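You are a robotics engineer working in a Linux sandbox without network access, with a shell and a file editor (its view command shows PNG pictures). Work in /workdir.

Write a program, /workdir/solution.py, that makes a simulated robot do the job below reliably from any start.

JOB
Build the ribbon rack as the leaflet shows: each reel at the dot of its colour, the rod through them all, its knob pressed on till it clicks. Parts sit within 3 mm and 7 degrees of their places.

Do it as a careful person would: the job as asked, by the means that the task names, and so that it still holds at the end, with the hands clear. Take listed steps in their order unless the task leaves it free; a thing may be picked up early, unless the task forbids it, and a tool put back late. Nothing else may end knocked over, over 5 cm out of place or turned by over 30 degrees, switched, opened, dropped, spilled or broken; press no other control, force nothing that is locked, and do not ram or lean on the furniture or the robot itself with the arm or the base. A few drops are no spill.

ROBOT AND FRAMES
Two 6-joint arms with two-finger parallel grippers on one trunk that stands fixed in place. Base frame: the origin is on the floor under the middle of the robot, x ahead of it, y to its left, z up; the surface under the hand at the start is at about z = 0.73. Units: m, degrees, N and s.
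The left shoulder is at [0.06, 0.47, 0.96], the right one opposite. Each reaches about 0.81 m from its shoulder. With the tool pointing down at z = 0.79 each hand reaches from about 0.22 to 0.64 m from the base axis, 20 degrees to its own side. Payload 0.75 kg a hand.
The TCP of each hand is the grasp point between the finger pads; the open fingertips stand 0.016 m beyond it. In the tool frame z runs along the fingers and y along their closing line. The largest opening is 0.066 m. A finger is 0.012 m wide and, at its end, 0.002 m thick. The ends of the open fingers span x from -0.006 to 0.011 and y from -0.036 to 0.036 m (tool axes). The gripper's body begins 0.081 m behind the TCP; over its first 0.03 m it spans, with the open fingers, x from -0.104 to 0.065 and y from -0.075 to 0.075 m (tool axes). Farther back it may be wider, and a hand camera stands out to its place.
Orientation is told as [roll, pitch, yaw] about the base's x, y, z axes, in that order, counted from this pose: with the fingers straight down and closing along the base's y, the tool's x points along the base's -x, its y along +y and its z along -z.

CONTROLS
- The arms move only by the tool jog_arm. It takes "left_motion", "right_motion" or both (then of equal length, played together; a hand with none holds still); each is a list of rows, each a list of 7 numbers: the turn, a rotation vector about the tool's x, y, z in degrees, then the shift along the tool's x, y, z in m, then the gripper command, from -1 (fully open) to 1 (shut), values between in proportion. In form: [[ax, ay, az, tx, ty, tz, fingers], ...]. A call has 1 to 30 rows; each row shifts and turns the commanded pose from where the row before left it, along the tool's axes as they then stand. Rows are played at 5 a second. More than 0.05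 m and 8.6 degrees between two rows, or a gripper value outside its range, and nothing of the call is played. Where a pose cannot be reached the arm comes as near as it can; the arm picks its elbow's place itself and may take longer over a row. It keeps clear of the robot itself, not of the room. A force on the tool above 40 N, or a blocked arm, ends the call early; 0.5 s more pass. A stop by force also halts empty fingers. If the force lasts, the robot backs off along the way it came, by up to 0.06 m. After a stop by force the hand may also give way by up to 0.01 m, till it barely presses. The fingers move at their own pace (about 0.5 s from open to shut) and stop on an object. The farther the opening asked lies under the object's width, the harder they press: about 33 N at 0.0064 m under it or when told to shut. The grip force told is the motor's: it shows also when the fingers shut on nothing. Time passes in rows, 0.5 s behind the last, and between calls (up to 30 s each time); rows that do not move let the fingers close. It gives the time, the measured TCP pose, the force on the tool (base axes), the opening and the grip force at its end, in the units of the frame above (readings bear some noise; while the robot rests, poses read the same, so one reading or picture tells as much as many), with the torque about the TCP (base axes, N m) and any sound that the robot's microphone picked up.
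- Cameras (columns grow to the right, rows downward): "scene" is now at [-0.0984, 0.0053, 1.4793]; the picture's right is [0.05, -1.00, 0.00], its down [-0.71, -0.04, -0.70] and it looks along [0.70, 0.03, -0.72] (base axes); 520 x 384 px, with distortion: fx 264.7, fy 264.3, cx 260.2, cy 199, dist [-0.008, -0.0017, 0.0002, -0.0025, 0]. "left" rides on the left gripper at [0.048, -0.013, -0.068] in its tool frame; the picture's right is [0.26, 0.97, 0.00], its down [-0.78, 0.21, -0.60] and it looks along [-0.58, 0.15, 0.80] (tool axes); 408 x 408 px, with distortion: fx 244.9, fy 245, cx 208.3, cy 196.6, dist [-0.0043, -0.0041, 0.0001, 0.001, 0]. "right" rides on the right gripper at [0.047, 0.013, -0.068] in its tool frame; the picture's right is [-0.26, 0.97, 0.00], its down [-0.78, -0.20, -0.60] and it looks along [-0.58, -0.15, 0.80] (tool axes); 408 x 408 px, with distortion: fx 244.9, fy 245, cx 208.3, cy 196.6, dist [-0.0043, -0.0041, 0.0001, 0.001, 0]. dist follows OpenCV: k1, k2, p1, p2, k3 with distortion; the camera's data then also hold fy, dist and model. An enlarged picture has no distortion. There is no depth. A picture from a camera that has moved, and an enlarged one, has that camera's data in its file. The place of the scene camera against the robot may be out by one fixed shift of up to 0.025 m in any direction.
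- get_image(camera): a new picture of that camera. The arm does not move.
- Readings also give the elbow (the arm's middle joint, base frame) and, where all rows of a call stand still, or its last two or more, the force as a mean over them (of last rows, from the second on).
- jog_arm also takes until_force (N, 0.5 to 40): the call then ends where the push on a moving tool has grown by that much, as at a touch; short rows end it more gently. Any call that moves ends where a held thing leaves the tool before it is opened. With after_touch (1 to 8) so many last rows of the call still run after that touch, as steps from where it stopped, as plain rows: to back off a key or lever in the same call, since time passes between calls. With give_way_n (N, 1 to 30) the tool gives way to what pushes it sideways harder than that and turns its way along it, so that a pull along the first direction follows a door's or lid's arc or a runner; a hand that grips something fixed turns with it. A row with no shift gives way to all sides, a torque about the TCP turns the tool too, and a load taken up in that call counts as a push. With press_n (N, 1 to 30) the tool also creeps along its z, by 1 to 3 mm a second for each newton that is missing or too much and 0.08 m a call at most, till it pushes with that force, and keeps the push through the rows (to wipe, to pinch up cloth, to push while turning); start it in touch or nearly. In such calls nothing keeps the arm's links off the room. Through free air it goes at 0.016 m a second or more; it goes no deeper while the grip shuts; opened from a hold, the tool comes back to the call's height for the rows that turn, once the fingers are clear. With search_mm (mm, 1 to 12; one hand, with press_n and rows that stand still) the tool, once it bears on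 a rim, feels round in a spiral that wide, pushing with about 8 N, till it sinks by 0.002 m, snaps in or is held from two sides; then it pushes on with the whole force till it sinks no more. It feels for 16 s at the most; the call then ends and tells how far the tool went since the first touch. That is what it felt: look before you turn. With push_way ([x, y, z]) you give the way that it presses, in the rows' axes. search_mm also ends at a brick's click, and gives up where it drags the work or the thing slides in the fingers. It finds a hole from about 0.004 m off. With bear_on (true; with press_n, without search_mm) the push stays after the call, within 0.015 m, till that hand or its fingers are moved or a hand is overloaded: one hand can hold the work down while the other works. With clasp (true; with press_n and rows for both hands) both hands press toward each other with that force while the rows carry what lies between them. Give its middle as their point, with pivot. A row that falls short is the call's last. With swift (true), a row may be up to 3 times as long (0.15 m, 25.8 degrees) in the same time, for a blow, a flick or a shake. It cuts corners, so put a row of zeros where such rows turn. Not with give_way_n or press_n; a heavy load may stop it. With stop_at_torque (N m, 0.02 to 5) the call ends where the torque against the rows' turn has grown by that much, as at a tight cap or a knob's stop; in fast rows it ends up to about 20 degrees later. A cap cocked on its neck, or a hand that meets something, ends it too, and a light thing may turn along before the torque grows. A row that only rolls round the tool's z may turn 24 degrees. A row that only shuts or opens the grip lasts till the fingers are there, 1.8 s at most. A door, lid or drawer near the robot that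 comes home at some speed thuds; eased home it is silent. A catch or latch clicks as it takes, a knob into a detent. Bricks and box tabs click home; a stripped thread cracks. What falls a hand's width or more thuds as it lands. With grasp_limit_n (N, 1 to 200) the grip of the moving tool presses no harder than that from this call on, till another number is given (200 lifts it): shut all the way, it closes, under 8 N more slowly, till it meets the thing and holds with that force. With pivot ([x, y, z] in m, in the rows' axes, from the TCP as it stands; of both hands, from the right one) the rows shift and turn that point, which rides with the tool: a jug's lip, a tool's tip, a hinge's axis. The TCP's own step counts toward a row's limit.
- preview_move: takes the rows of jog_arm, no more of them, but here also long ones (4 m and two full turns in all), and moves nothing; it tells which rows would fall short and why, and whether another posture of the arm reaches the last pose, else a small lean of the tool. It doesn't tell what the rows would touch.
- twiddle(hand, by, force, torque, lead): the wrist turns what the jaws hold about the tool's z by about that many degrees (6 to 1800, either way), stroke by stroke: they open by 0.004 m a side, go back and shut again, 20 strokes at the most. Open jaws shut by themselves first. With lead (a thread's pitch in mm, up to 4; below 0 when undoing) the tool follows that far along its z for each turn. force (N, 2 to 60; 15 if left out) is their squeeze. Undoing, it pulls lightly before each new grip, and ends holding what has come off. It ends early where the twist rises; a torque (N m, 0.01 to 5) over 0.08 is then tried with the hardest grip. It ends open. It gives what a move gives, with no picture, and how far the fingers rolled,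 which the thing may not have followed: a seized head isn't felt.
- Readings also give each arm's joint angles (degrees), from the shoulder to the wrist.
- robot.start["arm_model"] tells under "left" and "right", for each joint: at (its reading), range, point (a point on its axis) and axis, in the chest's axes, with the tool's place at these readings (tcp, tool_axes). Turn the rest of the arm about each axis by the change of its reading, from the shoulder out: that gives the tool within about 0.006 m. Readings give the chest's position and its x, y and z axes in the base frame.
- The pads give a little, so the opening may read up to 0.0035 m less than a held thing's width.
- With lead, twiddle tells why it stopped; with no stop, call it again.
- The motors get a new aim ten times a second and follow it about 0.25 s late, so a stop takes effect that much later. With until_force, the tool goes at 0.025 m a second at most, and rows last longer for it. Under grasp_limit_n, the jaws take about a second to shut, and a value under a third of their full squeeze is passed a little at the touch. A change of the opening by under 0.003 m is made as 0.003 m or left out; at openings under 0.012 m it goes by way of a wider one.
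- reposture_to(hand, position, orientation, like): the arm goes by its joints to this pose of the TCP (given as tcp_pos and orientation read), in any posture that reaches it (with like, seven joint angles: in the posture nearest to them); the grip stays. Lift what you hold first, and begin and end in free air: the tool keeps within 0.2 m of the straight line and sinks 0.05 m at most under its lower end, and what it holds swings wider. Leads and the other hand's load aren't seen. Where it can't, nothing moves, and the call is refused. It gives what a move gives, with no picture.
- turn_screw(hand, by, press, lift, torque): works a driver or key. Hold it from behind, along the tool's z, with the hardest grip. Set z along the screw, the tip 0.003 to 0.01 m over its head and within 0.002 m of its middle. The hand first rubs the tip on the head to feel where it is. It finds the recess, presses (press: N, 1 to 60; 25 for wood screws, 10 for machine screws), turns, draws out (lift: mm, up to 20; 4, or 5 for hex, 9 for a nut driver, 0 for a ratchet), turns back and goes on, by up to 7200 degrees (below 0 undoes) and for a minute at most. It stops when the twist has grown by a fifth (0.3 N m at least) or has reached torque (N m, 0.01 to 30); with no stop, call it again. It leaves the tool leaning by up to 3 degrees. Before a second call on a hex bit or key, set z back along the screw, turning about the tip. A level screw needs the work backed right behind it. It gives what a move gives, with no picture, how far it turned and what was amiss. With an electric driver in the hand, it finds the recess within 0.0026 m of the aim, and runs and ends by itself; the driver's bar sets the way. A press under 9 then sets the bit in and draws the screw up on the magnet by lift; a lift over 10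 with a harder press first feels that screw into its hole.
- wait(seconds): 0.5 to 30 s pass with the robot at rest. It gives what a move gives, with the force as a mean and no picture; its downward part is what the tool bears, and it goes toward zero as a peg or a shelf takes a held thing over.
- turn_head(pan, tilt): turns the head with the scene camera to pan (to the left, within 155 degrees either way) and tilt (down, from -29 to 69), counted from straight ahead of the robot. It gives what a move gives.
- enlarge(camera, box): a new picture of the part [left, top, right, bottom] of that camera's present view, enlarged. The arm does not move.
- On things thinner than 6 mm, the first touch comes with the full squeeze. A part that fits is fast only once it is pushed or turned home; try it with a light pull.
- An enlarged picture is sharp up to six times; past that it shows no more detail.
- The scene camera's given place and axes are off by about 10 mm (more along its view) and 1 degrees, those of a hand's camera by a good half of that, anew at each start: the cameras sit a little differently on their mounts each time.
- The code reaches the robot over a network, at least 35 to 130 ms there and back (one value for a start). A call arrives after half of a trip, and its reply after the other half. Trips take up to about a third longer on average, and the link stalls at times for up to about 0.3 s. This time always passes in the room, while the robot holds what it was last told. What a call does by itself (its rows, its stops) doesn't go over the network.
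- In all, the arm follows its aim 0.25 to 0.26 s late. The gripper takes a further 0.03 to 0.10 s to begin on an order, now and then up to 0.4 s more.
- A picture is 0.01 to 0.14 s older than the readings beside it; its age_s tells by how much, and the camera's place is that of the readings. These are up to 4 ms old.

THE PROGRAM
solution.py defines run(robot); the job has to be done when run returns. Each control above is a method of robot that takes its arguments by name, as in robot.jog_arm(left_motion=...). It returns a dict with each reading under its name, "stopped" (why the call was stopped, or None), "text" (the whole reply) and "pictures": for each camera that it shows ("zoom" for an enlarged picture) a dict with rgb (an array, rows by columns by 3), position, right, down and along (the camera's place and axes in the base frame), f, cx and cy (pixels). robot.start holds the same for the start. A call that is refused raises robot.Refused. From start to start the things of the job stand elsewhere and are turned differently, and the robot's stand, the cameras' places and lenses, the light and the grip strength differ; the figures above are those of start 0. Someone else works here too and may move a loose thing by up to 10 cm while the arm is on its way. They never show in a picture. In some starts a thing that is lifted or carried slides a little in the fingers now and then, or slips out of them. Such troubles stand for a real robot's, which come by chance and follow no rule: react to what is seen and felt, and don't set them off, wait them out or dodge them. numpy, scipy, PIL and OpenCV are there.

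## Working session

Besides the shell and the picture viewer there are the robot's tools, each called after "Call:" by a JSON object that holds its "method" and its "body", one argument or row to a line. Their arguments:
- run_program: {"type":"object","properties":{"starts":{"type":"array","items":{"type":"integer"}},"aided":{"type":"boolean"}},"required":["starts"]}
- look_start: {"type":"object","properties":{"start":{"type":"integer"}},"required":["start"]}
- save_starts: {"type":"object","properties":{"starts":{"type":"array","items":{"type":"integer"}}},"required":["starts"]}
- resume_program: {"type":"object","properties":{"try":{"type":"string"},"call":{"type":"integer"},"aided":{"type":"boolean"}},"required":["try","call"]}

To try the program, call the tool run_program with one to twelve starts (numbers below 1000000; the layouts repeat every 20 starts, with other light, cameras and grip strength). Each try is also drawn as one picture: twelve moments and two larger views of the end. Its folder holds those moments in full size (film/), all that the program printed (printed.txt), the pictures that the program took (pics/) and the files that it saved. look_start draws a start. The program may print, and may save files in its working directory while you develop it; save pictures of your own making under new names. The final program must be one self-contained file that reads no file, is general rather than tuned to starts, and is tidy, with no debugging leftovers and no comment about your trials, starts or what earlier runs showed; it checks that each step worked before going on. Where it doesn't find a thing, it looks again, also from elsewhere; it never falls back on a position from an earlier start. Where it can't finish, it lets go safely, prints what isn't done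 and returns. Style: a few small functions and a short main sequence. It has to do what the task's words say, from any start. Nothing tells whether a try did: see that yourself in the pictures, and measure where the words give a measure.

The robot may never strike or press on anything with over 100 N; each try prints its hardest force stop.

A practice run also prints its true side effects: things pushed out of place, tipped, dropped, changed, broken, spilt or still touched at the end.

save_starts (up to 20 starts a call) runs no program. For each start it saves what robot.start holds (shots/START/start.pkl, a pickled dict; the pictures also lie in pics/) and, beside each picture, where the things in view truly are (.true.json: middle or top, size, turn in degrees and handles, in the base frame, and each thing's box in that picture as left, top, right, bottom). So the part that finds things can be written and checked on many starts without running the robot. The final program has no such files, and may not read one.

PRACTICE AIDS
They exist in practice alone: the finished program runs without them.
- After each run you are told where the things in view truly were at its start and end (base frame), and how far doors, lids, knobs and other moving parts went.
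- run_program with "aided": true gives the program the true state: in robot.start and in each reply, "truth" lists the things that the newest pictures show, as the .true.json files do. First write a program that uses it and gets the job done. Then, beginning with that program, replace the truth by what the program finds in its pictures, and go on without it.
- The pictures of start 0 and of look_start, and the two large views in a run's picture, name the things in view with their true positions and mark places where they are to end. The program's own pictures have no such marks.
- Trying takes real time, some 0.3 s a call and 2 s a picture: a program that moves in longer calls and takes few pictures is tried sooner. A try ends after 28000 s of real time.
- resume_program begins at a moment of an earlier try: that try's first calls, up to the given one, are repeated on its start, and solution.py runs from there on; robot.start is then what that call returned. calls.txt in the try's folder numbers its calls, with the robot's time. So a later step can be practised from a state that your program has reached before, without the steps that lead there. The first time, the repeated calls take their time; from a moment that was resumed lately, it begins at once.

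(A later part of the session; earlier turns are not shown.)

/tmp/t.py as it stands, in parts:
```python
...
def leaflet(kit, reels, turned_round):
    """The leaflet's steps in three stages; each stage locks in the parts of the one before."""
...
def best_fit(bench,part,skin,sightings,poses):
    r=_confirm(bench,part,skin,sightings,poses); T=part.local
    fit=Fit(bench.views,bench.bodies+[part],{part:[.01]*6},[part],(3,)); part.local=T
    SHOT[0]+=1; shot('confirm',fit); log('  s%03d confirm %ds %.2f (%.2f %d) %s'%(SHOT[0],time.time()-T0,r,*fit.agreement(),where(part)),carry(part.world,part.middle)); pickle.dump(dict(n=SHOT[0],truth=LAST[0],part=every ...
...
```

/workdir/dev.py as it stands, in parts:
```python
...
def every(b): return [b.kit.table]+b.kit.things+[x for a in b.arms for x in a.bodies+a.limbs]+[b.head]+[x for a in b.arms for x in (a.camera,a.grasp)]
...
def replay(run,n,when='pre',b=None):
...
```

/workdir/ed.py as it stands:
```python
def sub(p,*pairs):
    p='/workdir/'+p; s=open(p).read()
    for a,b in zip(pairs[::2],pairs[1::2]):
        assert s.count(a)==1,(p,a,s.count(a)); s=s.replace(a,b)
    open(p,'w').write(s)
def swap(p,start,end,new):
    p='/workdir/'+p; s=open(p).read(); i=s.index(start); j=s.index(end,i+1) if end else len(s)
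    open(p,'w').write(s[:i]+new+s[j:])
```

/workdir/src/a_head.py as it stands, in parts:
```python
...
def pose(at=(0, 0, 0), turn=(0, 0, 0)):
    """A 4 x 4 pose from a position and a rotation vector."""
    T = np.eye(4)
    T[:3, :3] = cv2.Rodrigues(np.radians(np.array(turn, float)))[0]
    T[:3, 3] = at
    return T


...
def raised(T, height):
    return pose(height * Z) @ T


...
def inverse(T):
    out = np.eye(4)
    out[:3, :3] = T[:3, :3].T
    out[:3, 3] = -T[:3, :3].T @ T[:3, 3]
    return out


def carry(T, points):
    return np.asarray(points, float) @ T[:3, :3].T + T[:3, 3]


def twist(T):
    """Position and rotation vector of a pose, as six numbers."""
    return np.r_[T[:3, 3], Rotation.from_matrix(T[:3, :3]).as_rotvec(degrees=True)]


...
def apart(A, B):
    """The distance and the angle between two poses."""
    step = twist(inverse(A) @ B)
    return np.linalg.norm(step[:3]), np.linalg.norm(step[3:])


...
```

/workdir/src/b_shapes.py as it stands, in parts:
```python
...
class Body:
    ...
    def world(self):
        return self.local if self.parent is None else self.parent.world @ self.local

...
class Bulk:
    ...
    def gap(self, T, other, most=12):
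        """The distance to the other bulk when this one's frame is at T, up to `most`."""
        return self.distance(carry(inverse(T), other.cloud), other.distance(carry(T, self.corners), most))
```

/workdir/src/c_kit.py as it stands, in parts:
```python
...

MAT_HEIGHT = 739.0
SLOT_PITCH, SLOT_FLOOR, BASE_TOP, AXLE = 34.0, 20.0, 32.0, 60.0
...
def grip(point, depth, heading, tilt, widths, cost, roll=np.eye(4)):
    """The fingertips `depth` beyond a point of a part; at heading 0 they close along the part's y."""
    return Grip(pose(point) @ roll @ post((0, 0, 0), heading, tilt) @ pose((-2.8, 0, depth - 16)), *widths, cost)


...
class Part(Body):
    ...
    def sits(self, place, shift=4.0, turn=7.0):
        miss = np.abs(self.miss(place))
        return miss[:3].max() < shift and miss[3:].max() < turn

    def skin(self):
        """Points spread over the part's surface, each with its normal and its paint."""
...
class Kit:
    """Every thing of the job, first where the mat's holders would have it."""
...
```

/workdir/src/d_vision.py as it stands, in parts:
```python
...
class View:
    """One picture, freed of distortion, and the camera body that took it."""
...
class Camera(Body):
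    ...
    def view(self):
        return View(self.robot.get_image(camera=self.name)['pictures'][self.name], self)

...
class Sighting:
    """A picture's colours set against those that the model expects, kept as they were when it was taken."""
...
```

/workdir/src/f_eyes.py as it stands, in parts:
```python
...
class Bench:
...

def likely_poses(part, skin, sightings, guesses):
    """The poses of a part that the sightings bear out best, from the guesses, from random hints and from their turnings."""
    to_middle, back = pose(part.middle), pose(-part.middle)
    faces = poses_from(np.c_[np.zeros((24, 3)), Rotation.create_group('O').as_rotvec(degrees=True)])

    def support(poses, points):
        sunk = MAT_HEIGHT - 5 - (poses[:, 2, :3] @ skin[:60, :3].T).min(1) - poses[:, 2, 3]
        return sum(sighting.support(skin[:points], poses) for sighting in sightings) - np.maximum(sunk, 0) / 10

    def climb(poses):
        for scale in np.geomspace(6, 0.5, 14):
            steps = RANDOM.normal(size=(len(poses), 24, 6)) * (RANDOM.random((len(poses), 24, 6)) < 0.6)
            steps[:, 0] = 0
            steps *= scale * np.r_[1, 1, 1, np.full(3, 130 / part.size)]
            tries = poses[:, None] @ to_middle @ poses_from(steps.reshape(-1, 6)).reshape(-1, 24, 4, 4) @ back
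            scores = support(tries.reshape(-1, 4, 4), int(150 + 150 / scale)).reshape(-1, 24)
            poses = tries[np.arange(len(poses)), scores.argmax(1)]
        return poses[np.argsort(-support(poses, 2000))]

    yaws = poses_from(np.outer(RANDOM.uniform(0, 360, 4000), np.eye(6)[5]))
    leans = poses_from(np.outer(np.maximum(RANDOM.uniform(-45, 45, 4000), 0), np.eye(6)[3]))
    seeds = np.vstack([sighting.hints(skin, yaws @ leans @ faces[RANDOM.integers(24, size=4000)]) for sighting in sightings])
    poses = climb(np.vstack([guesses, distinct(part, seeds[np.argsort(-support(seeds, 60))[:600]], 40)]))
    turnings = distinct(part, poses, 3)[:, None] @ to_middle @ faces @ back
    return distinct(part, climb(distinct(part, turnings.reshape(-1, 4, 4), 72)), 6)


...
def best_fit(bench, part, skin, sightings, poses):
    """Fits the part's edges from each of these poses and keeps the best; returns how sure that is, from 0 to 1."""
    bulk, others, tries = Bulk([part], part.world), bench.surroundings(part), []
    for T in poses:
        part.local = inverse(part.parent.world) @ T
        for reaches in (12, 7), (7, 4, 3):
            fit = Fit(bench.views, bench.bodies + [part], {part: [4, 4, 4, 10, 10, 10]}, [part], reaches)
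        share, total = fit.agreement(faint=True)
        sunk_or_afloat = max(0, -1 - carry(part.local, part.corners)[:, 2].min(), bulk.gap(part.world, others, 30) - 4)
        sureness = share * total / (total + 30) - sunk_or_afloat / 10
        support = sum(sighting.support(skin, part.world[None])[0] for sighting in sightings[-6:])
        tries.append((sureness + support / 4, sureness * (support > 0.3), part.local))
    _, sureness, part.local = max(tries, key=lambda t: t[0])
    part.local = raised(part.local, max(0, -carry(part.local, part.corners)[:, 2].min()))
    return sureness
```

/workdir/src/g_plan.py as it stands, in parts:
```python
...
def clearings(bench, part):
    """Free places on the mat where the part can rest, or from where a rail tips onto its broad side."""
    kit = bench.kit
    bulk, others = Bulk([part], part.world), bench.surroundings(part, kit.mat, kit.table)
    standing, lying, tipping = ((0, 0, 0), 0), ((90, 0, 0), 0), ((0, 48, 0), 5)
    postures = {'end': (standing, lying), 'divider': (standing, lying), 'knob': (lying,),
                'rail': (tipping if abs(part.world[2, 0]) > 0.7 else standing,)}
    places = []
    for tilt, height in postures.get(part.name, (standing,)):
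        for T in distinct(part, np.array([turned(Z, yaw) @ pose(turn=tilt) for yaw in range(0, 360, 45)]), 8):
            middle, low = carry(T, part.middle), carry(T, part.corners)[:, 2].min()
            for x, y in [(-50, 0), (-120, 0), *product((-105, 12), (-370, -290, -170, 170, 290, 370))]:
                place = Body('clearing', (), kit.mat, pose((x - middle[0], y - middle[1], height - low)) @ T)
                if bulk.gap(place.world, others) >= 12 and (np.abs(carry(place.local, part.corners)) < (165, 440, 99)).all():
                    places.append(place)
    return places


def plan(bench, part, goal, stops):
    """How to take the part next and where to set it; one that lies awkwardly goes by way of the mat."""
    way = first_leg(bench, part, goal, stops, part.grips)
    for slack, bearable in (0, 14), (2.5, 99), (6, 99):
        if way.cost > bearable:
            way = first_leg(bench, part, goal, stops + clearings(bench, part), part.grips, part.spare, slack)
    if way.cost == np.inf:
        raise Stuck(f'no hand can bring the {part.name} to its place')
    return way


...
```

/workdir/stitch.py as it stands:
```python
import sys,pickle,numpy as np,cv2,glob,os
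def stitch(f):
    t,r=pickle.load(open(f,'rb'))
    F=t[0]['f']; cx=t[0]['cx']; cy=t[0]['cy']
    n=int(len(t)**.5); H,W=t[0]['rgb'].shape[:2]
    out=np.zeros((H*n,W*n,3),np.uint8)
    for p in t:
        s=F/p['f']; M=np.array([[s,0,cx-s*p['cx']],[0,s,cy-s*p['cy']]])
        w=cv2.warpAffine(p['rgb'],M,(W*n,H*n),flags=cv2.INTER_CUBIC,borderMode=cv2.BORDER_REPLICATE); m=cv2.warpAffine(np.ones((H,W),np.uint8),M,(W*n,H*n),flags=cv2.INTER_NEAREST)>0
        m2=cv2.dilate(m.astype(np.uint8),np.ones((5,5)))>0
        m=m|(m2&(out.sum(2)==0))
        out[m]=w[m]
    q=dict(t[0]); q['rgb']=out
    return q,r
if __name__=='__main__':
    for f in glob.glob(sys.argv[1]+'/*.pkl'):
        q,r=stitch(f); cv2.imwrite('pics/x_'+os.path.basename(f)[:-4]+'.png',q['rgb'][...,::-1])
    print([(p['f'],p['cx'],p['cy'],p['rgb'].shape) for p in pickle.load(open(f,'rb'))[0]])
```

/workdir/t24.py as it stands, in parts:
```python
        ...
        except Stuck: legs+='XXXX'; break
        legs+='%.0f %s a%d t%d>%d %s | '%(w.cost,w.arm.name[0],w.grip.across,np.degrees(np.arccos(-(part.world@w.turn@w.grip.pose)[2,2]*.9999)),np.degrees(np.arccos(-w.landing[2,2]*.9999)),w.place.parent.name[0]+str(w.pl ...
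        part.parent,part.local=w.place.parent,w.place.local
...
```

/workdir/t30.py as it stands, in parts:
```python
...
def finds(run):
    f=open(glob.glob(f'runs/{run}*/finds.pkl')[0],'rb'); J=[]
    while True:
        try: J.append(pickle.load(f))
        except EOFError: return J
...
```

```bash
cd /workdir && cp -r src src_v4 && python3 - <<'E'
from ed import *
sub('src/f_eyes.py',
'''def likely_poses(part, skin, sightings, guesses):''',
'''def sunk(poses, points):
    """How far these points, at each of these poses in the mat's frame, would lie under the mat or the table beside it."""
    at = points @ np.swapaxes(poses[..., :3, :3], -1, -2) + poses[..., None, :3, 3]
    beside = (np.abs(at[..., :2]) > (163, 438)).any(-1)
    return np.maximum(0, (-at[..., 2] - MAT_THICKNESS * beside).max(-1))


def likely_poses(part, skin, sightings, guesses):''',
'''        sunk = MAT_HEIGHT - 5 - (poses[:, 2, :3] @ skin[:60, :3].T).min(1) - poses[:, 2, 3]
        return sum(sighting.support(skin[:points], poses) for sighting in sightings) - np.maximum(sunk, 0) / 10
''',
'''        depth = sunk(inverse(part.parent.world) @ poses, skin[:60, :3])
        return sum(sighting.support(skin[:points], poses) for sighting in sightings) - np.maximum(depth - 4, 0) / 10
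''',
'''max(0, -1 - carry(part.local, part.corners)[:, 2].min(), bulk''','''max(0, sunk(part.local, part.corners) - 1, bulk''',
'''raised(part.local, max(0, -carry(part.local, part.corners)[:, 2].min()))''','''raised(part.local, sunk(part.local, part.corners))''')
sub('src/c_kit.py','MAT_HEIGHT = 739.0','MAT_HEIGHT, MAT_THICKNESS = 739.0, 9.0')
E
./build.sh; time python3 t30.py 034 17 21 25 119
```

```text
034 17 end 0.18103448275862072 0.21 200 [565. -53. 756.] y axis [-0.18  0.18 -0.97] truth ([0.571, -0.07, 0.758], -24.0, 103) 14s
034 21 end 0.2857142857142857 0.37 220 [569. -60. 755.] y axis [-0.34  0.31 -0.89] truth ([0.571, -0.07, 0.758], -24.0, 103) 13s
034 25 end 0.7609046849757674 0.74 361 [572. -56. 758.] y axis [ 0.47 -0.21  0.86] truth ([0.571, -0.07, 0.758], -24.0, 103) 13s
034 119 divider 0.15128205128205127 0.16 175 [587. -67. 748.] y axis [-0.16 -0.05 -0.98] truth ([0.604, -0.073, 0.748], -20.0, 108) 12s
real	0m51.504s
user	0m53.599s
sys	0m1.184s
```

View /workdir/pics/m1.png

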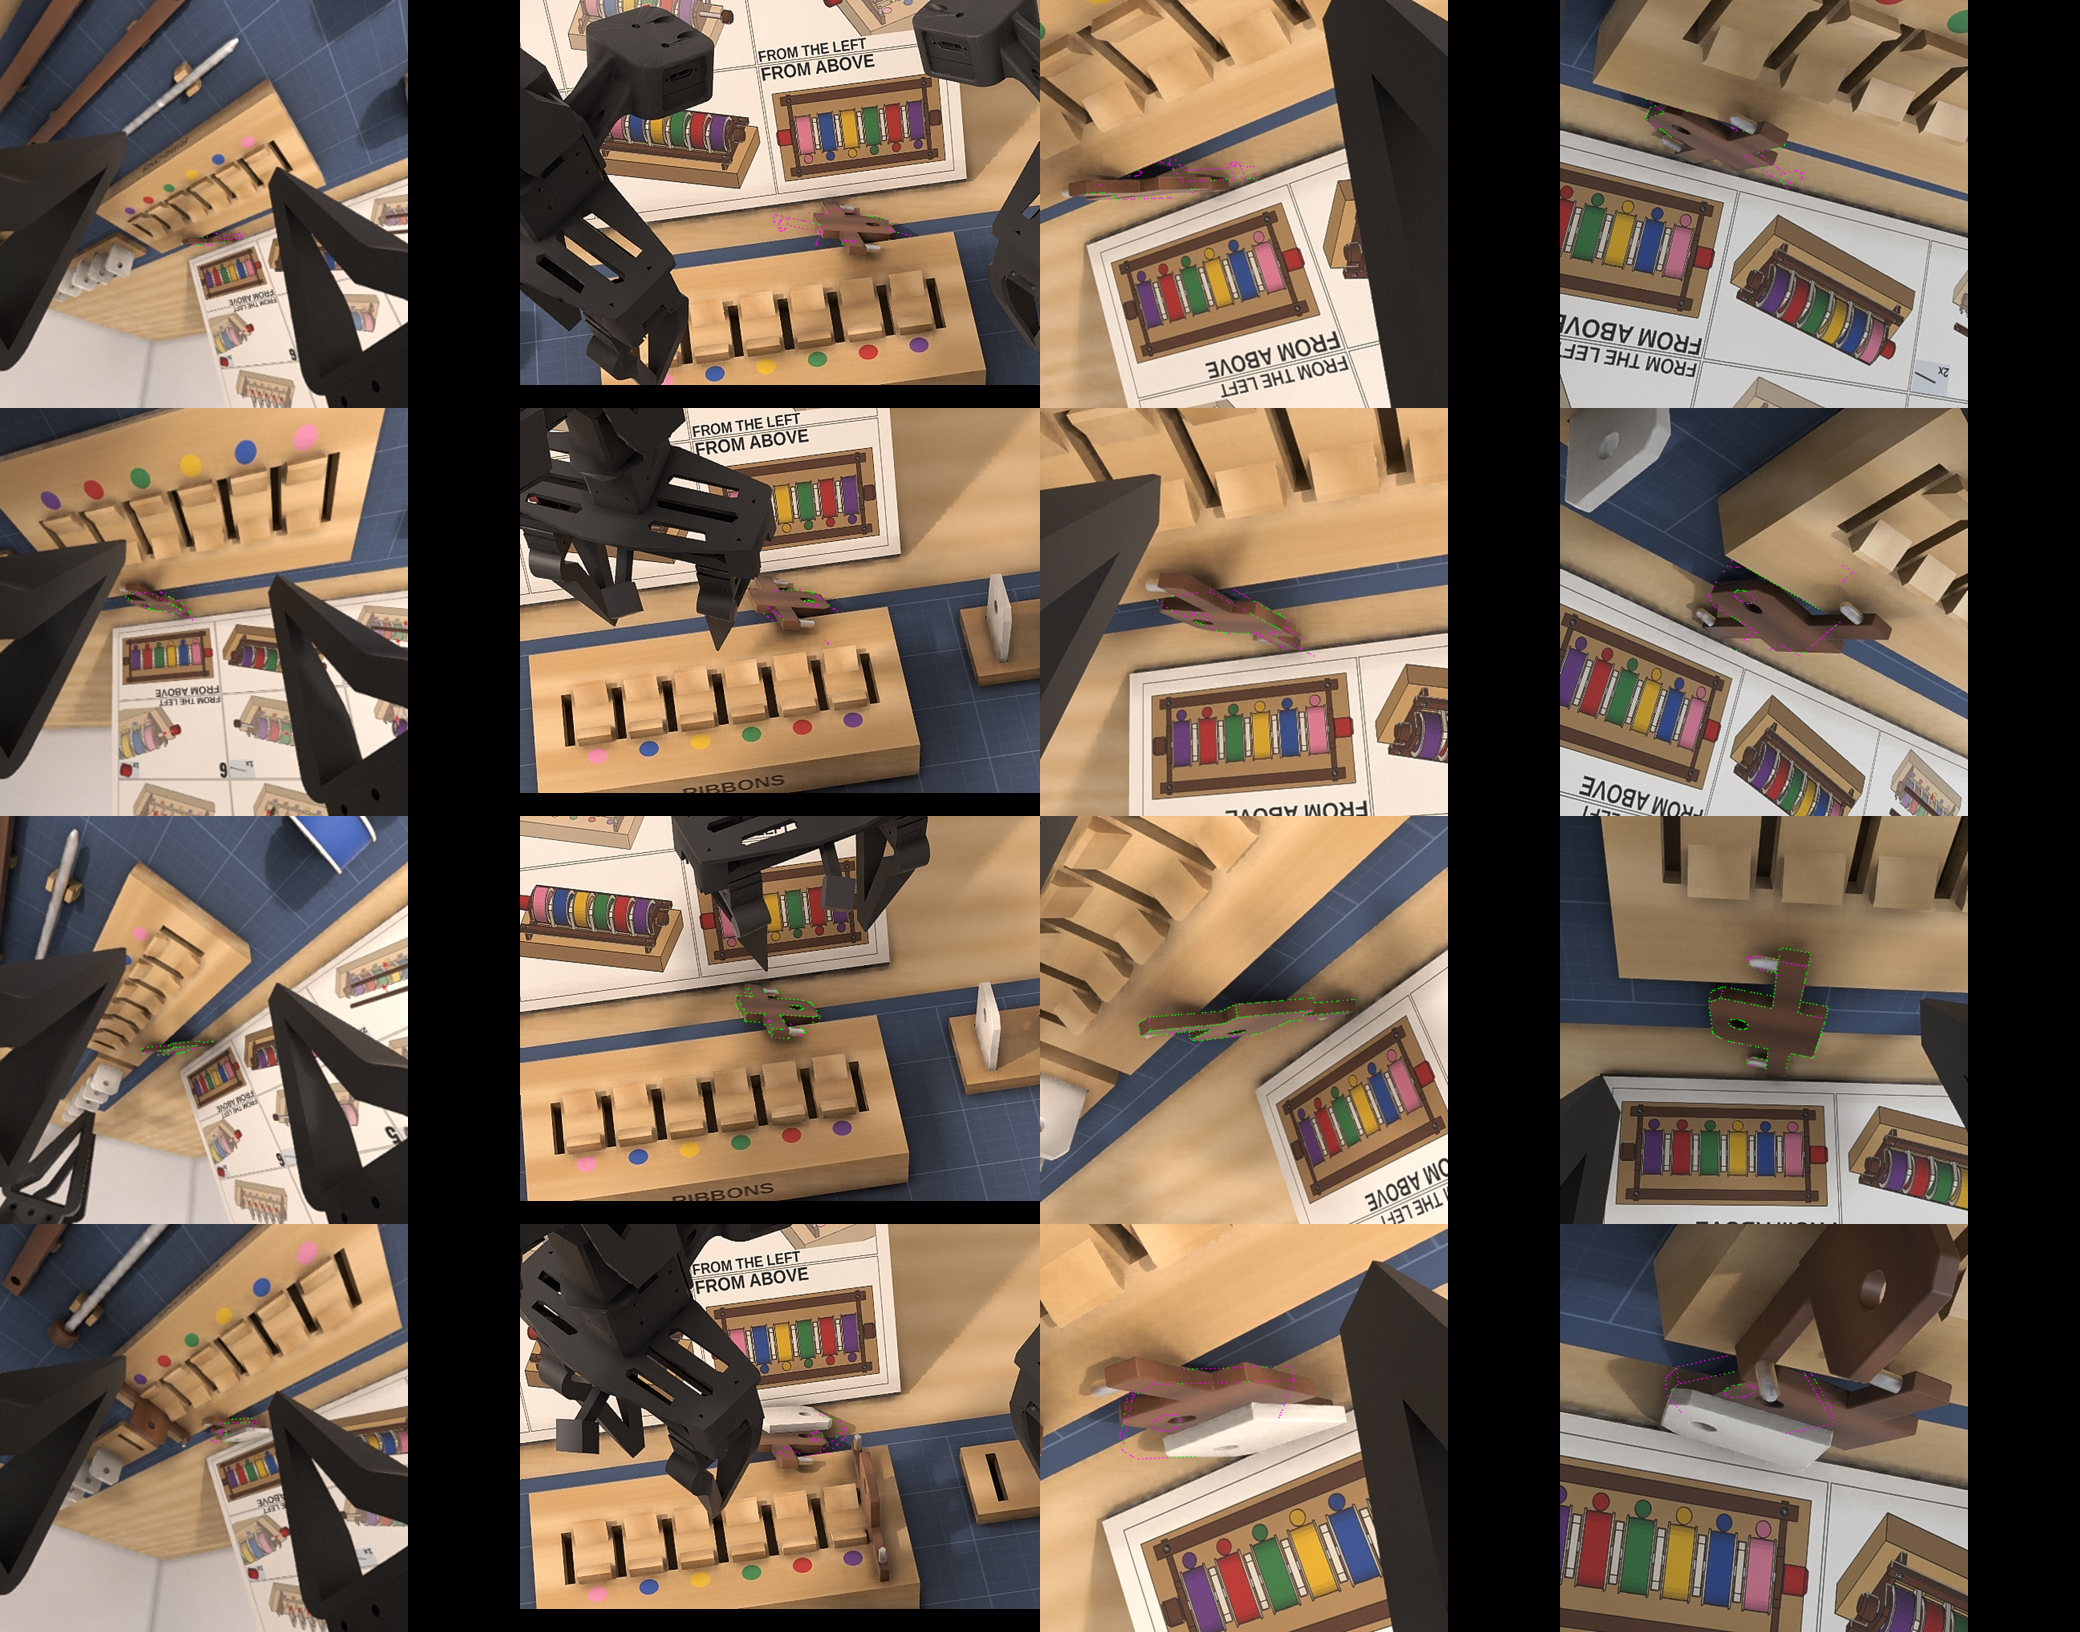

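```bash
cd /workdir && cat dev.py | head -90; grep -n "^plan" runs/034*/log.txt | sed -n 1,14p
```

```text
import sys,pickle,glob,os
for f in sorted(glob.glob('/workdir/src/[a-z]_*.py')): exec(compile(open(f).read(),f,'exec'))
from stitch import stitch
DBG=[]
def campose(p):
    T=np.eye(4); R=np.c_[p['right'],p['down'],p['along']]; u,_,v=np.linalg.svd(R); T[:3,:3]=u@v; T[:3,3]=np.array(p['position'])*1000; return T
def overlay(m,sc=1,found=True):
    im=cv2.resize(m.view.rgb.astype(np.uint8),None,fx=sc,fy=sc,interpolation=cv2.INTER_CUBIC)
    px=m.view.project(m.in_camera())
    ok=(m.weight>0.1)&(np.abs(m.misses())<1.2) if hasattr(m,'found') else np.ones(len(px),bool)
    for p,g in zip(px,ok):
        cv2.circle(im,tuple(np.round(((p+0.5)*sc-0.5)*16).astype(int)),14,(0,255,0) if g else (255,0,255),-1,cv2.LINE_AA,4)
    return im
def save(name,ims,cols=2):
    h=max(i.shape[0] for i in ims); w=max(i.shape[1] for i in ims); rows=(len(ims)+cols-1)//cols
    M=np.zeros((h*rows,w*cols,3),np.uint8)
    for k,i in enumerate(ims): M[(k//cols)*h:(k//cols)*h+i.shape[0],(k%cols)*w:(k%cols)*w+i.shape[1]]=i
    cv2.imwrite(name,M[...,::-1])
np.set_printoptions(precision=2,suppress=True,linewidth=170)
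def plot(series,w=520,h=170,title=''):
    """series: list of (x,y,colour,line)"""
    im=np.full((h,w,3),255,np.uint8)
    xs=np.concatenate([np.asarray(s[0],float) for s in series]); ys=np.concatenate([np.asarray(s[1],float) for s in series])
    x0,x1,y0,y1=np.nanmin(xs),np.nanmax(xs),np.nanmin(ys),np.nanmax(ys)
    P=lambda x,y:(int(45+(x-x0)/(x1-x0+1e-9)*(w-55)),int(h-18-(y-y0)/(y1-y0+1e-9)*(h-28)))
    if y0<0<y1: cv2.line(im,P(x0,0),P(x1,0),(200,200,200))
    if x0<0<x1: cv2.line(im,P(0,y0),P(0,y1),(200,200,200))
    for x,y,c,l in series:
        p=[P(a,b) for a,b in zip(x,y) if np.isfinite(b)]
        if l: cv2.polylines(im,[np.array(p)],False,c,1,cv2.LINE_AA)
        else:
            for q in p: cv2.circle(im,q,2,c,-1)
    for t,q in (('%.2f'%y1,(0,12)),('%.2f'%y0,(0,h-18)),('%.1f'%x0,(45,h-3)),('%.1f'%x1,(w-45,h-3)),(title,(w//2,12))): cv2.putText(im,t,q,0,0.38,(0,0,0))
    cv2.rectangle(im,(0,0),(w-1,h-1),(180,180,180)); return im
import json,re
def loadpic(f):
    j=json.load(open(f[:-4]+'.json')); j['rgb']=cv2.imread(f)[...,::-1].copy(); return j
class Fake:
    def __init__(s,n=0): s.start=pickle.load(open('/workdir/shots/%d/start.pkl'%n,'rb'))
    def enlarge(s,camera,box):
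        p=s.start['pictures'][camera]; v=View(p,None); k=408/(box[2]-box[0])
        rgb=cv2.resize(v.rgb[box[1]:box[3],box[0]:box[2]],(408,408),interpolation=cv2.INTER_CUBIC).clip(0,255)
        return dict(pictures=dict(zoom=dict(rgb=rgb,f=v.f*k,cx=(p['cx']-box[0]+0.5)*k-0.5,cy=(p['cy']-box[1]+0.5)*k-0.5)))
    def wait(s,**k): return s.start
    def get_image(s,camera): return s.start
def every(b): return [b.kit.table]+b.kit.things+[x for a in b.arms for x in a.bodies+a.limbs]+[b.head]+[x for a in b.arms for x in (a.camera,a.grasp)]
OLD='unknown mat wood slot white brown steel black hole dot red pink yellow green blue purple'.split()
@cache
def states(run):
    f=open(glob.glob(f'/workdir/runs/{run}*/states.pkl')[0],'rb'); out={}
    while True:
        try: s=pickle.load(f); out[s['n']]=s
        except EOFError: return out
def replay(run,n,when='pre',b=None):
    s=states(run)[n]; b=b or Bench(Fake()); E=every(b); old=len(E)!=len(s['pre'])
    if old: E.remove(b.kit.holders)
    else:
        b.lost=[E[k] for k in s['lost']]
        for a,e in zip(b.arms,s['errors']): a.errors=e.copy()
    for x,T,p,ps in zip(E,s[when],s['parent'],s['paints']):
        x.local=T.copy(); x.parent=E[p] if p>=0 else None
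        if len(ps)==len(x.solids) and x.name!='knob':
            for so,q in zip(x.solids,ps): so.paint=PAINT_NAMES.index(OLD[q]) if old else q
    for a,h in zip(b.arms,s['held']): a.held=E[h] if h>=0 else None
    fs=sorted(glob.glob(glob.glob(f'/workdir/runs/{run}*')[0]+'/pics/*.png'),key=lambda f:int(re.findall(r'\d+',os.path.basename(f))[0]))
    first=[k for k,f in enumerate(fs[:8]) if 'left' in f and 'right' in fs[k+1] and 'scene' in fs[k+2]][0]
    cams={c.name:c for c in (b.head,b.left.camera,b.right.camera)}
    b.views=[View(loadpic(fs[first+s['pic']+k]),cams[c]) for k,c in enumerate(s['cams'])]
    return b,(b.left if s['arm']=='left' else b.right),{E[k]:v for k,v in s['free'].items()},s
18:plan c30 39s end cost 8.3 right tilt 35 across 6 at [-6.9  0.0 44.7] -> base [ 0.0  0.0 20.0  0.0  0.0  0.0]
62:plan c134 455s end cost 4.9 right tilt 19 across 6 at [-2.8  0.0 46.0] -> base [   0.0 -102.0   20.0    0.0    0.0    0.0]
75:plan c162 520s end cost 19.2 right tilt 78 across 44 at [ -0.0 -14.4  38.9] -> mat [-105.0 -197.0    3.0    0.0  127.3  127.3]
86:plan c194 574s end cost 21.5 right tilt 90 across 11 at [ 37.8 -14.4  18.3] -> mat [-105.0 -197.0    3.0    0.0  127.3  127.3]
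97:plan c218 608s end cost 21.6 right tilt 90 across 11 at [ 37.8 -14.4  18.3] -> mat [-105.0 -197.0    3.0    0.0  127.3  127.3]
108:plan c243 641s end cost 21.8 right tilt 90 across 11 at [ 37.8 -14.4  18.3] -> mat [-105.0 -197.0    3.0    0.0  127.3  127.3]
119:plan c272 673s end cost 21.8 right tilt 90 across 11 at [ 37.8 -14.4  18.3] -> mat [-105.0 -197.0    3.0    0.0  127.3  127.3]
130:plan c298 705s end cost 10.5 right tilt 52 across 44 at [ 0.0 15.2 49.3] -> mat [  12.0 -290.0    0.0    0.0    0.0   90.0]
141:plan c330 754s end cost 2.7 right tilt 27 across 6 at [-5.0  0.0 45.4] -> base [   0.0 -102.0   20.0    0.0    0.0    0.0]
156:plan c370 817s divider cost 8.3 right tilt 50 across 6 at [-10.5   0.0  42.4] -> base [ 0.0  0.0 20.0  0.0  0.0  0.0]
200:plan c474 1194s divider cost 5.3 right tilt 50 across 6 at [-10.5   0.0  42.4] -> base [ 0.0 34.0 20.0  0.0  0.0  0.0]
215:plan c515 1265s divider cost 5.2 right tilt 19 across 6 at [-2.8  0.0 46.0] -> base [ 0.0  0.0 20.0  0.0  0.0  0.0]
228:plan c547 1313s divider cost 5.0 right tilt 50 across 6 at [-10.5   0.0  42.4] -> base [ 0.0  0.0 20.0  0.0  0.0  0.0]
243:plan c587 1380s divider cost 4.5 right tilt 19 across 6 at [-2.8  0.0 46.0] -> base [  0.0 -34.0  20.0   0.0   0.0   0.0]
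```

```bash
cd /workdir && sed -n 75,140p runs/034*/log.txt | cut -c1-220
```

```text
plan c162 520s end cost 19.2 right tilt 78 across 44 at [ -0.0 -14.4  38.9] -> mat [-105.0 -197.0    3.0    0.0  127.3  127.3]
  s054 c165 grasp l 0.90 | hand 1.2/0.4 | base 0.3/0.1 (0.96 420)
  s055 c166 grasp r 0.88 | hand 0.9/0.1 | end 0.8/0.3 (0.73 183) | base 0.7/0.1 (1.00 65)
  s056 c168 grasp r 0.91 | hand 0.3/0.1 | end 0.4/0.5 (0.79 195) | base 0.0/0.0 (1.00 62)
grasp c173 539s end open 43.1 grip err [-0.5  1.0  0.9 -0.3  0.1  0.0]
  s057 c174 take r 0.86 | hand 0.4/0.1 | end 0.6/0.4 (0.72 220) | base 0.1/0.0 (1.00 47)
  s058 c181 attempt r 0.92 | hand 0.9/0.4 | grasp 0.4/0.3 (0.85 263) | base 0.2/0.1 (0.93 27) miss [ 1.0 -3.0 47.5  0.2  0.2  0.2]
  s059 c184 lower_on_mat r 0.83 | hand 0.4/0.1 | grasp 0.2/0.3 (0.88 221) | base 0.1/0.0 (0.75 4) miss [-1.2 -3.5 12.5  0.4 -0.2  0.2]
  s060 c190 lower_on_mat r 0.78 | hand 0.4/0.1 | grasp 0.1/0.1 (0.89 219) | base 0.0/0.0 (0.00 0) miss [ 0.6 -0.4 -0.2 -0.1  0.2 -0.0]
  s061 c194 put r 0.86 | hand 0.3/0.0 | end 0.3/0.3 (0.83 219) | base 0.0/0.0 (1.00 25)
put c194 572s [('end', array([-0.5, -0.5, -0.5,  0.1,  0.3, -0.2]))] base [55.3 -0.0 -0.0]
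plan c194 574s end cost 21.5 right tilt 90 across 11 at [ 37.8 -14.4  18.3] -> mat [-105.0 -197.0    3.0    0.0  127.3  127.3]
  s062 c196 grasp l 0.91 | hand 0.3/0.1 | base 0.5/0.0 (0.97 425)
  s063 c197 grasp r 0.89 | hand 1.0/0.3 | end 0.4/0.2 (0.92 108) | base 0.3/0.1 (0.95 20)
  s064 c199 grasp r 0.94 | hand 0.3/0.1 | end 0.1/0.1 (0.94 117) | base 0.0/0.0 (0.00 0)
grasp c202 585s end open 10.8 grip err [ 0.0 -0.6 -0.0  0.3  0.0 -0.1]
  s065 c203 take r 0.92 | hand 0.4/0.2 | end 0.6/0.5 (0.89 114) | base 0.0/0.0 (0.00 0)
  s066 c207 attempt r 0.91 | hand 0.3/0.2 | grasp 0.1/0.2 (0.90 230) | base 0.0/0.1 (0.91 157) miss [-0.1  1.1 45.6  0.0 -0.1  0.1]
  s067 c210 lower_on_mat r 0.91 | hand 0.3/0.2 | grasp 0.1/0.2 (0.91 118) | base 0.0/0.0 (0.00 0) miss [ 0.3  0.9 13.9  0.2  0.2 -0.3]
  s068 c214 lower_on_mat r 0.90 | hand 0.2/0.0 | grasp 0.1/0.1 (0.91 117) | base 0.0/0.0 (0.00 0) miss [ 0.1  0.9 -0.5 -0.2 -0.1  0.1]
  s069 c218 put r 0.94 | hand 0.3/0.3 | end 0.5/0.5 (0.96 127) | base 0.0/0.0 (0.00 0)
put c218 606s [('end', array([-0.5, -0.7,  0.9, -0.1,  0.1, -0.4]))] base [55.4  0.2 -0.0]
plan c218 608s end cost 21.6 right tilt 90 across 11 at [ 37.8 -14.4  18.3] -> mat [-105.0 -197.0    3.0    0.0  127.3  127.3]
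  s070 c220 grasp l 0.90 | hand 0.2/0.1 | base 0.3/0.0 (0.98 430)
  s071 c221 grasp r 0.90 | hand 0.2/0.1 | end 0.2/0.3 (0.94 109) | base 0.3/0.1 (0.95 19)
  s072 c223 grasp r 0.95 | hand 0.2/0.0 | end 0.1/0.0 (0.96 116) | base 0.0/0.0 (0.00 0)
grasp c227 617s end open 10.8 grip err [ 0.2 -0.7  0.9  0.2  0.0  0.1]
  s073 c228 take r 0.92 | hand 0.4/0.1 | end 0.5/0.4 (0.91 112) | base 0.0/0.0 (0.00 0)
  s074 c232 attempt r 0.92 | hand 0.2/0.2 | grasp 0.1/0.2 (0.91 233) | base 0.1/0.1 (0.91 157) miss [ 0.3 -0.2 46.0 -0.2 -0.0  0.2]
  s075 c235 lower_on_mat r 0.92 | hand 0.3/0.3 | grasp 0.1/0.2 (0.90 121) | base 0.0/0.0 (0.00 0) miss [ 0.8 -1.8 13.9  0.6 -0.0 -0.2]
  s076 c239 lower_on_mat r 0.91 | hand 0.2/0.1 | grasp 0.0/0.1 (0.92 114) | base 0.0/0.0 (0.00 0) miss [ 0.4  1.0 -0.7 -0.2 -0.2 -0.1]
  s077 c243 put r 0.93 | hand 0.2/0.1 | end 0.3/0.4 (0.97 129) | base 0.0/0.0 (0.00 0)
put c243 639s [('end', array([-0.1, -0.8,  1.2, -0.2, -0.1, -0.4]))] base [55.4  0.2 -0.0]
plan c243 641s end cost 21.8 right tilt 90 across 11 at [ 37.8 -14.4  18.3] -> mat [-105.0 -197.0    3.0    0.0  127.3  127.3]
  s078 c245 grasp l 0.91 | hand 0.2/0.0 | base 0.3/0.1 (0.97 416)
  s079 c246 grasp r 0.89 | hand 0.9/0.1 | end 0.2/0.4 (0.93 106) | base 0.3/0.0 (0.95 21)
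  s080 c248 grasp r 0.93 | hand 0.8/0.1 | end 0.1/0.2 (0.95 119) | base 0.0/0.0 (0.00 0)
grasp c256 652s end open 10.8 grip err [-0.0 -0.4 -0.1  0.2  0.1 -0.0]
  s081 c257 take r 0.91 | hand 0.1/0.2 | end 0.4/0.5 (0.88 111) | base 0.0/0.0 (0.00 0)
  s082 c261 attempt r 0.91 | hand 0.1/0.3 | grasp 0.1/0.2 (0.90 239) | base 0.1/0.1 (0.90 162) miss [ 1.6  0.4 45.9 -0.4 -0.2 -0.0]
  s083 c264 lower_on_mat r 0.92 | hand 0.3/0.2 | grasp 0.1/0.2 (0.91 119) | base 0.0/0.0 (0.00 0) miss [ 1.1 -0.0 14.2  0.4 -0.1 -0.3]
  s084 c268 lower_on_mat r 0.90 | hand 0.3/0.1 | grasp 0.1/0.2 (0.90 112) | base 0.0/0.0 (0.00 0) miss [ 1.2  0.4 -0.6 -0.1  0.0  0.0]
  s085 c272 put r 0.94 | hand 0.2/0.2 | end 0.3/0.5 (0.95 122) | base 0.0/0.0 (0.00 0)
put c272 671s [('end', array([-1.1, -0.8,  0.4, -0.1,  0.2, -0.4]))] base [55.4  0.2 -0.0]
plan c272 673s end cost 21.8 right tilt 90 across 11 at [ 37.8 -14.4  18.3] -> mat [-105.0 -197.0    3.0    0.0  127.3  127.3]
  s086 c274 grasp l 0.92 | hand 0.1/0.1 | base 0.3/0.0 (0.97 421)
  s087 c275 grasp r 0.89 | hand 0.4/0.1 | end 0.1/0.3 (0.94 105) | base 0.3/0.1 (1.00 23)
  s088 c277 grasp r 0.93 | hand 0.2/0.1 | end 0.1/0.2 (0.94 122) | base 0.0/0.0 (0.00 0)
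grasp c282 683s end open 10.8 grip err [ 0.0  0.7  0.7 -0.1 -0.1 -0.1]
  s089 c283 take r 0.90 | hand 0.1/0.1 | end 0.6/0.4 (0.91 110) | base 0.0/0.0 (0.00 0)
  s090 c287 attempt r 0.92 | hand 0.3/0.1 | grasp 0.1/0.3 (0.90 234) | base 0.1/0.1 (0.91 157) miss [ 0.3  1.2 46.1 -0.5  0.1  0.0]
  s091 c290 lower_on_mat r 0.90 | hand 0.6/0.3 | grasp 0.1/0.2 (0.90 115) | base 0.0/0.0 (0.00 0) miss [ 0.2  0.2 13.7  0.4 -0.1 -0.3]
  s092 c294 lower_on_mat r 0.90 | hand 0.2/0.0 | grasp 0.1/0.1 (0.89 110) | base 0.0/0.0 (0.00 0) miss [-0.5  0.9 -0.6 -0.2  0.1  0.1]
  s093 c298 put r 0.94 | hand 0.2/0.2 | end 0.3/0.4 (0.96 122) | base 0.0/0.0 (0.00 0)
put c298 701s [('end', array([ 0.6, -0.9,  0.9, -0.3,  0.2, -0.3]))] base [55.4  0.2 -0.0]
plan c298 705s end cost 10.5 right tilt 52 across 44 at [ 0.0 15.2 49.3] -> mat [  12.0 -290.0    0.0    0.0    0.0   90.0]
  s094 c301 grasp l 0.93 | hand 0.2/0.2 | base 0.1/0.0 (0.99 441)
  s095 c302 grasp r 0.92 | hand 2.1/0.3 | end 0.7/0.4 (0.88 152) | base 0.0/0.0 (0.00 0)
  s096 c304 grasp r 0.90 | hand 0.4/0.0 | end 0.3/0.2 (0.88 146) | base 0.0/0.0 (0.00 0)
grasp c310 719s end open 42.8 grip err [-0.2  1.3 -0.8 -0.2 -0.0  0.0]
  s097 c311 take r 0.83 | hand 0.2/0.1 | end 1.1/0.5 (0.86 86) | base 0.0/0.0 (0.00 0)
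  s098 c318 attempt r 0.92 | hand 0.5/0.2 | grasp 0.5/0.4 (0.81 170) | base 0.3/0.1 (1.00 62) miss [-2.2 -0.5 45.3  0.5 -0.8 -0.4]
  s099 c321 lower_on_mat r 0.92 | hand 0.5/0.1 | grasp 0.1/0.2 (0.88 203) | base 0.3/0.0 (1.00 42) miss [-0.3  3.4 14.6  0.2 -0.2  0.7]
  s100 c326 lower_on_mat r 0.91 | hand 0.0/0.1 | grasp 0.1/0.1 (0.90 190) | base 0.4/0.1 (1.00 23) miss [-0.1 -0.8 -0.3  0.0 -0.0 -0.2]
  s101 c330 put r 0.94 | hand 0.1/0.0 | end 0.7/0.3 (0.91 228) | base 0.3/0.1 (0.97 122)
put c330 754s [('end', array([-1.4, -0.4, -0.4, -0.2, -0.1, -0.4]))] base [55.3  0.2 -0.1]
```

```bash
cd /workdir && python3 - <<'E'
from ed import *
sub('src/g_plan.py',
'for slack, bearable in (0, 14), (2.5, 99), (6, 99):','for slack, bearable in (1, 14), (2.5, 99), (6, 99):',
'''                if bulk.gap(place.world, others) >= 12 and (np.abs(carry(place.local, part.corners)) < (165, 440, 99)).all():
                    places.append(place)
    return places
''','''                if bulk.gap(place.world, others) >= 12 and (np.abs(carry(place.local, part.corners)) < (165, 440, 99)).all():
                    places.append(place)
    return [place for place in places if not part.sits(place)]
''')
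E
cat > t40.py <<'E'
from dev import *
import t30,time
def legs(b,part,goal,stops):
    s=''
    for _ in range(6):
        try: w=plan(b,part,goal,stops)
        except Stuck: s+='XXXX'; break
        s+='%.0f %s a%d t%d>%d %s | '%(w.cost,w.arm.name[0],w.grip.across,np.degrees(np.arccos(-(part.world@w.turn@w.grip.pose)[2,2]*.9999)),np.degrees(np.arccos(-w.landing[2,2]*.9999)),w.place.parent.name[0]+str(w.place.local[:2,3].round(0)))
        part.parent,part.local=w.place.parent,w.place.local
        if part.sits(goal): break
    print(s,flush=True)
for n in (61,69,77,85):
    b,*_=replay('034',n,'post'); kit=b.kit; kit.ends[0].local=pose((0,0,-500))
    st=leaflet(kit,kit.reels,False)[0][1]; legs(b,st.part,st.goal,st.stops)
f=[f for f in t30.finds('034') if f['n']==25][0]
b=None; sight=[]; poses=None
for k in (23,24):
    b,*_=replay('034',k,'post',b); part=every(b)[f['part']]
    if poses is None: skin=part.skin(); poses=part.world[None]
    sight+=[Sighting(v,b.bodies) for v in b.views[1:]]
    poses=likely_poses(part,skin,sight,poses)
print(best_fit(b,part,skin,sight,poses),twist(part.local)); b.lost.clear(); pickle.dump(part.local,open('/tmp/p.pkl','wb'))
st=leaflet(b.kit,b.kit.reels,False)[0][0]; legs(b,part,st.goal,st.stops)
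E
time python3 t40.py
```

```text
11 r a44 t30>60 m[-105. -170.] | 3 r a6 t20>20 b[   0. -102.] | 
12 r a44 t29>60 m[-105. -170.] | 3 r a6 t20>20 b[   0. -102.] | 
12 r a44 t29>60 m[-105. -170.] | 3 r a6 t20>20 b[   0. -102.] | 
12 r a44 t29>60 m[-105. -170.] | 3 r a6 t20>20 b[   0. -102.] | 
0.1950286806883365 [ 167.89  -78.64    1.83   22.39  -82.84 -115.22]
24 r a54 t34>35 m[-105. -197.] | 11 r a44 t30>60 m[-105.  170.] | 3 l a6 t28>28 b[  0. 102.] | 
real	0m27.757s
user	0m27.780s
sys	0m1.051s
```

```bash
cd /workdir && cat > t41.py <<'E'
from dev import *
import t30,time
f=[f for f in t30.finds('034') if f['n']==25][0]
def load(ks):
    b=None; sight=[]
    for k in ks:
        b,*_=replay('034',k,'post',b); sight+=[Sighting(v,b.bodies) for v in b.views[1:]]
    return b,sight
b,sight=load((23,24)); part=every(b)[f['part']]; skin=part.skin(); T0=part.world.copy()
if not os.path.exists('/tmp/true.pkl'):
    for t in range(8):
        poses=likely_poses(part,skin,sight,T0[None]); ok=best_fit(b,part,skin,sight,poses); print(ok,flush=True)
        if ok>0.6: pickle.dump(part.world,open('/tmp/true.pkl','wb')); break
true=pickle.load(open('/tmp/true.pkl','rb')); print(twist(inverse(b.kit.mat.world)@true),sunk(inverse(b.kit.mat.world)@true,part.corners))
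for ks in ((15,16),(19,20),(23,24),(15,16,19,20),(19,20,23,24)):
    b,sight=load(ks); part=every(b)[f['part']]
    sup=lambda P:np.array([s.support(skin,P) for s in sight])
    print(ks,'true',sup(true[None]).T,sup(true[None]).sum())
    for t in range(3):
        poses=likely_poses(part,skin,sight,T0[None])
        print('   ',sup(poses).sum(0),[min(np.round(apart(P@U,true)).tolist() for U in part.turns) for P in poses],flush=True)
E
time python3 t41.py
```

```text
0.20817843866171004
0.13257575757575757
0.16079295154185022
0.7612903225806451
[147.29 -32.4   25.84 101.59  24.34 -20.87] 0.0
(15, 16) true [[0.02 0.03 0.05 0.26 0.18 0.16]] 0.6960623674237666
    [0.52 0.47 0.47 0.44 0.45 0.42] [[58.0, 147.0], [14.0, 40.0], [22.0, 38.0], [23.0, 105.0], [27.0, 95.0], [46.0, 123.0]]
    [0.46 0.5  0.49 0.49 0.37 0.36] [[19.0, 51.0], [56.0, 144.0], [30.0, 47.0], [51.0, 158.0], [50.0, 132.0], [32.0, 99.0]]
    [0.63 0.56 0.52 0.52 0.47 0.46] [[47.0, 175.0], [8.0, 11.0], [27.0, 41.0], [26.0, 72.0], [55.0, 133.0], [46.0, 107.0]]
(19, 20) true [[0.01 0.17 0.24 0.21 0.28 0.5 ]] 1.4061653944921266
    [0.93 0.81 0.87 0.91 0.88 0.87] [[30.0, 44.0], [49.0, 129.0], [24.0, 77.0], [45.0, 119.0], [35.0, 90.0], [28.0, 46.0]]
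    [1.16 1.11 0.93 0.97 0.91 0.89] [[46.0, 171.0], [9.0, 9.0], [18.0, 62.0], [30.0, 101.0], [19.0, 70.0], [47.0, 155.0]]
    [0.94 0.91 0.93 0.92 0.9  0.85] [[43.0, 129.0], [39.0, 114.0], [28.0, 63.0], [6.0, 20.0], [45.0, 119.0], [29.0, 86.0]]
(23, 24) true [[0.02 0.21 0.47 0.24 0.35 0.56]] 1.8542055993119617
    [1.54 1.57 1.23 1.19 1.17 1.09] [[54.0, 161.0], [5.0, 15.0], [15.0, 30.0], [50.0, 138.0], [49.0, 120.0], [44.0, 104.0]]
    [1.73 1.33 1.29 1.25 1.13 1.15] [[7.0, 3.0], [47.0, 108.0], [35.0, 71.0], [57.0, 139.0], [33.0, 74.0], [51.0, 164.0]]
    [1.34 1.23 1.16 1.21 1.16 1.24] [[32.0, 73.0], [40.0, 122.0], [17.0, 63.0], [57.0, 144.0], [47.0, 140.0], [47.0, 129.0]]
(15, 16, 19, 20) true [[0.02 0.03 0.05 0.26 0.18 0.16 0.01 0.17 0.24 0.21 0.28 0.5 ]] 2.102227761915893
    [1.79 1.43 1.39 1.17 1.22 1.21] [[51.0, 164.0], [22.0, 49.0], [9.0, 16.0], [21.0, 62.0], [39.0, 68.0], [42.0, 106.0]]
    [1.46 1.5  1.26 1.25 1.32 1.22] [[15.0, 36.0], [49.0, 159.0], [20.0, 47.0], [47.0, 127.0], [29.0, 47.0], [56.0, 156.0]]
    [2.22 1.48 1.34 1.41 1.34 1.28] [[2.0, 3.0], [15.0, 33.0], [50.0, 159.0], [56.0, 143.0], [26.0, 49.0], [57.0, 161.0]]
(19, 20, 23, 24) true [[0.01 0.17 0.24 0.21 0.28 0.5  0.02 0.21 0.47 0.24 0.35 0.56]] 3.260370993804089
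    [3.6  2.66 2.25 1.99 2.03 2.06] [[3.0, 5.0], [51.0, 166.0], [21.0, 44.0], [39.0, 132.0], [53.0, 162.0], [48.0, 128.0]]
    [2.27 2.46 2.15 2.12 2.19 2.12] [[10.0, 54.0], [53.0, 154.0], [33.0, 72.0], [53.0, 129.0], [55.0, 156.0], [55.0, 145.0]]
    [3.26 2.55 2.49 2.4  2.   2.12] [[1.0, 0.0], [48.0, 171.0], [34.0, 72.0], [41.0, 114.0], [23.0, 62.0], [52.0, 149.0]]
real	3m9.202s
user	3m10.758s
sys	0m5.209s
```

```bash
cd /workdir && cat t35.py
```

```text
from t30 import *
TRUE={21:(433,-155,766),25:(433,-155,766),118:(507,184,755),328:(498,-7,782),340:(498,-7,782),346:(498,-7,782),33:(458,-94,781),89:(594,12,763),59:(512,-234,758)}
run='032'
for f in finds(run):
    if str(f['n']) not in sys.argv[1:]: continue
    b=None; S=[]; n=f['n']
    for k in (n-2,n-1):
        b,*_=replay(run,k,'post',b); part=every(b)[f['part']]
        S.append([Sighting(v,b.bodies) for v in b.views[1:]])
    skin=part.skin(); start=part.world[None]
    for sight in (S[0],S[0]+S[1]):
        out=[]; t=time.time()
        for rep in range(4):
            poses=likely_poses(part,skin,sight,start)
            d=[np.linalg.norm(carry(T,part.middle)-TRUE[n]) for T in poses]
            out.append('%3.0f/%3.0f(%.2f)'%(d[0],min(d),sum(s.support(skin,poses[:1])[0] for s in sight)))
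        print(n,part.name,len(sight),*out,'%.1fs'%((time.time()-t)/4),flush=True)
```

```bash
cd /workdir && cat > t42.py <<'E'
from t30 import *
CASES=[('032',n) for n in (21,118,328,340,33,89,59)]+[('034',n) for n in (17,21,25,53)]
def cases():
    for run,n in CASES:
        fs=[f for f in finds(run) if f['n']==n]
        if not fs: continue
        f=fs[0]; b=None; S=[]
        for k in (n-2,n-1):
            b,*_=replay(run,k,'post',b); part=every(b)[f['part']]
            S+=[Sighting(v,b.bodies) for v in b.views[1:]]
        for s in S:
            s.view.rgb=None; s.view.camera=None; s.evidence=s.evidence.astype(np.float32); s.unlike=s.solid=None
        yield run,n,dict(name=part.name,mat=b.kit.mat.world,start=part.world,skin=part.skin(),S=[(s.view.__dict__,{k:v for k,v in s.__dict__.items() if k!='view'}) for s in S])
pickle.dump(list(cases()),open('/workdir/search_cases.pkl','wb'))
E
time python3 t42.py; ls -la search_cases.pkl
cat > t43.py <<'E'
from dev import *
import time
kit=Kit()
def cases():
    for run,n,c in pickle.load(open('search_cases.pkl','rb')):
        part=[p for p in kit.parts if p.name==c['name']][0]; kit.mat.local=c['mat']; S=[]
        for v,d in c['S']:
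            s=Sighting.__new__(Sighting); s.__dict__.update(d); s.view=View.__new__(View); s.view.__dict__.update(v); S.append(s)
        yield run,n,part,c['skin'],S,c['start'][None]
if len(sys.argv)>1: exec(open(sys.argv[1]).read())
for run,n,part,skin,S,start in cases():
    out=[]; t=time.time()
    for rep in range(5):
        poses=likely_poses(part,skin,S,start)
        out.append(sum(s.support(skin,poses[:1])[0] for s in S))
    print(run,n,part.name,np.sort(out),'%.1fs'%((time.time()-t)/5),flush=True)
E
OMP_NUM_THREADS=1 timeout 560 python3 t43.py
```

```text
-rw-r--r-- 1 agent agent 212587084 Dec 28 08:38 search_cases.pkl
032 21 end [2.57 2.63 2.65 2.65 2.65] 6.3s
032 118 reel [1.31 1.33 1.4  1.41 1.42] 4.9s
032 328 rail [1.21 1.24 1.26 1.27 1.28] 5.4s
032 340 rail [1.02 1.02 1.02 1.05 1.16] 5.5s
032 33 end [2.73 2.76 2.77 2.78 2.81] 6.6s
032 89 divider [1.17 1.2  1.2  1.24 1.25] 6.7s
032 59 divider [3.98 4.37 4.38 4.4  4.44] 5.4s
034 17 end [0.48 0.48 0.51 0.52 0.62] 6.6s
034 21 end [0.93 1.   1.04 1.09 1.12] 6.6s
034 25 end [1.45 1.46 1.66 1.72 1.78] 7.0s
034 53 end [4.37 4.43 4.44 4.44 4.45] 6.8s
real	0m21.360s
user	0m29.753s
sys	0m1.470s
```

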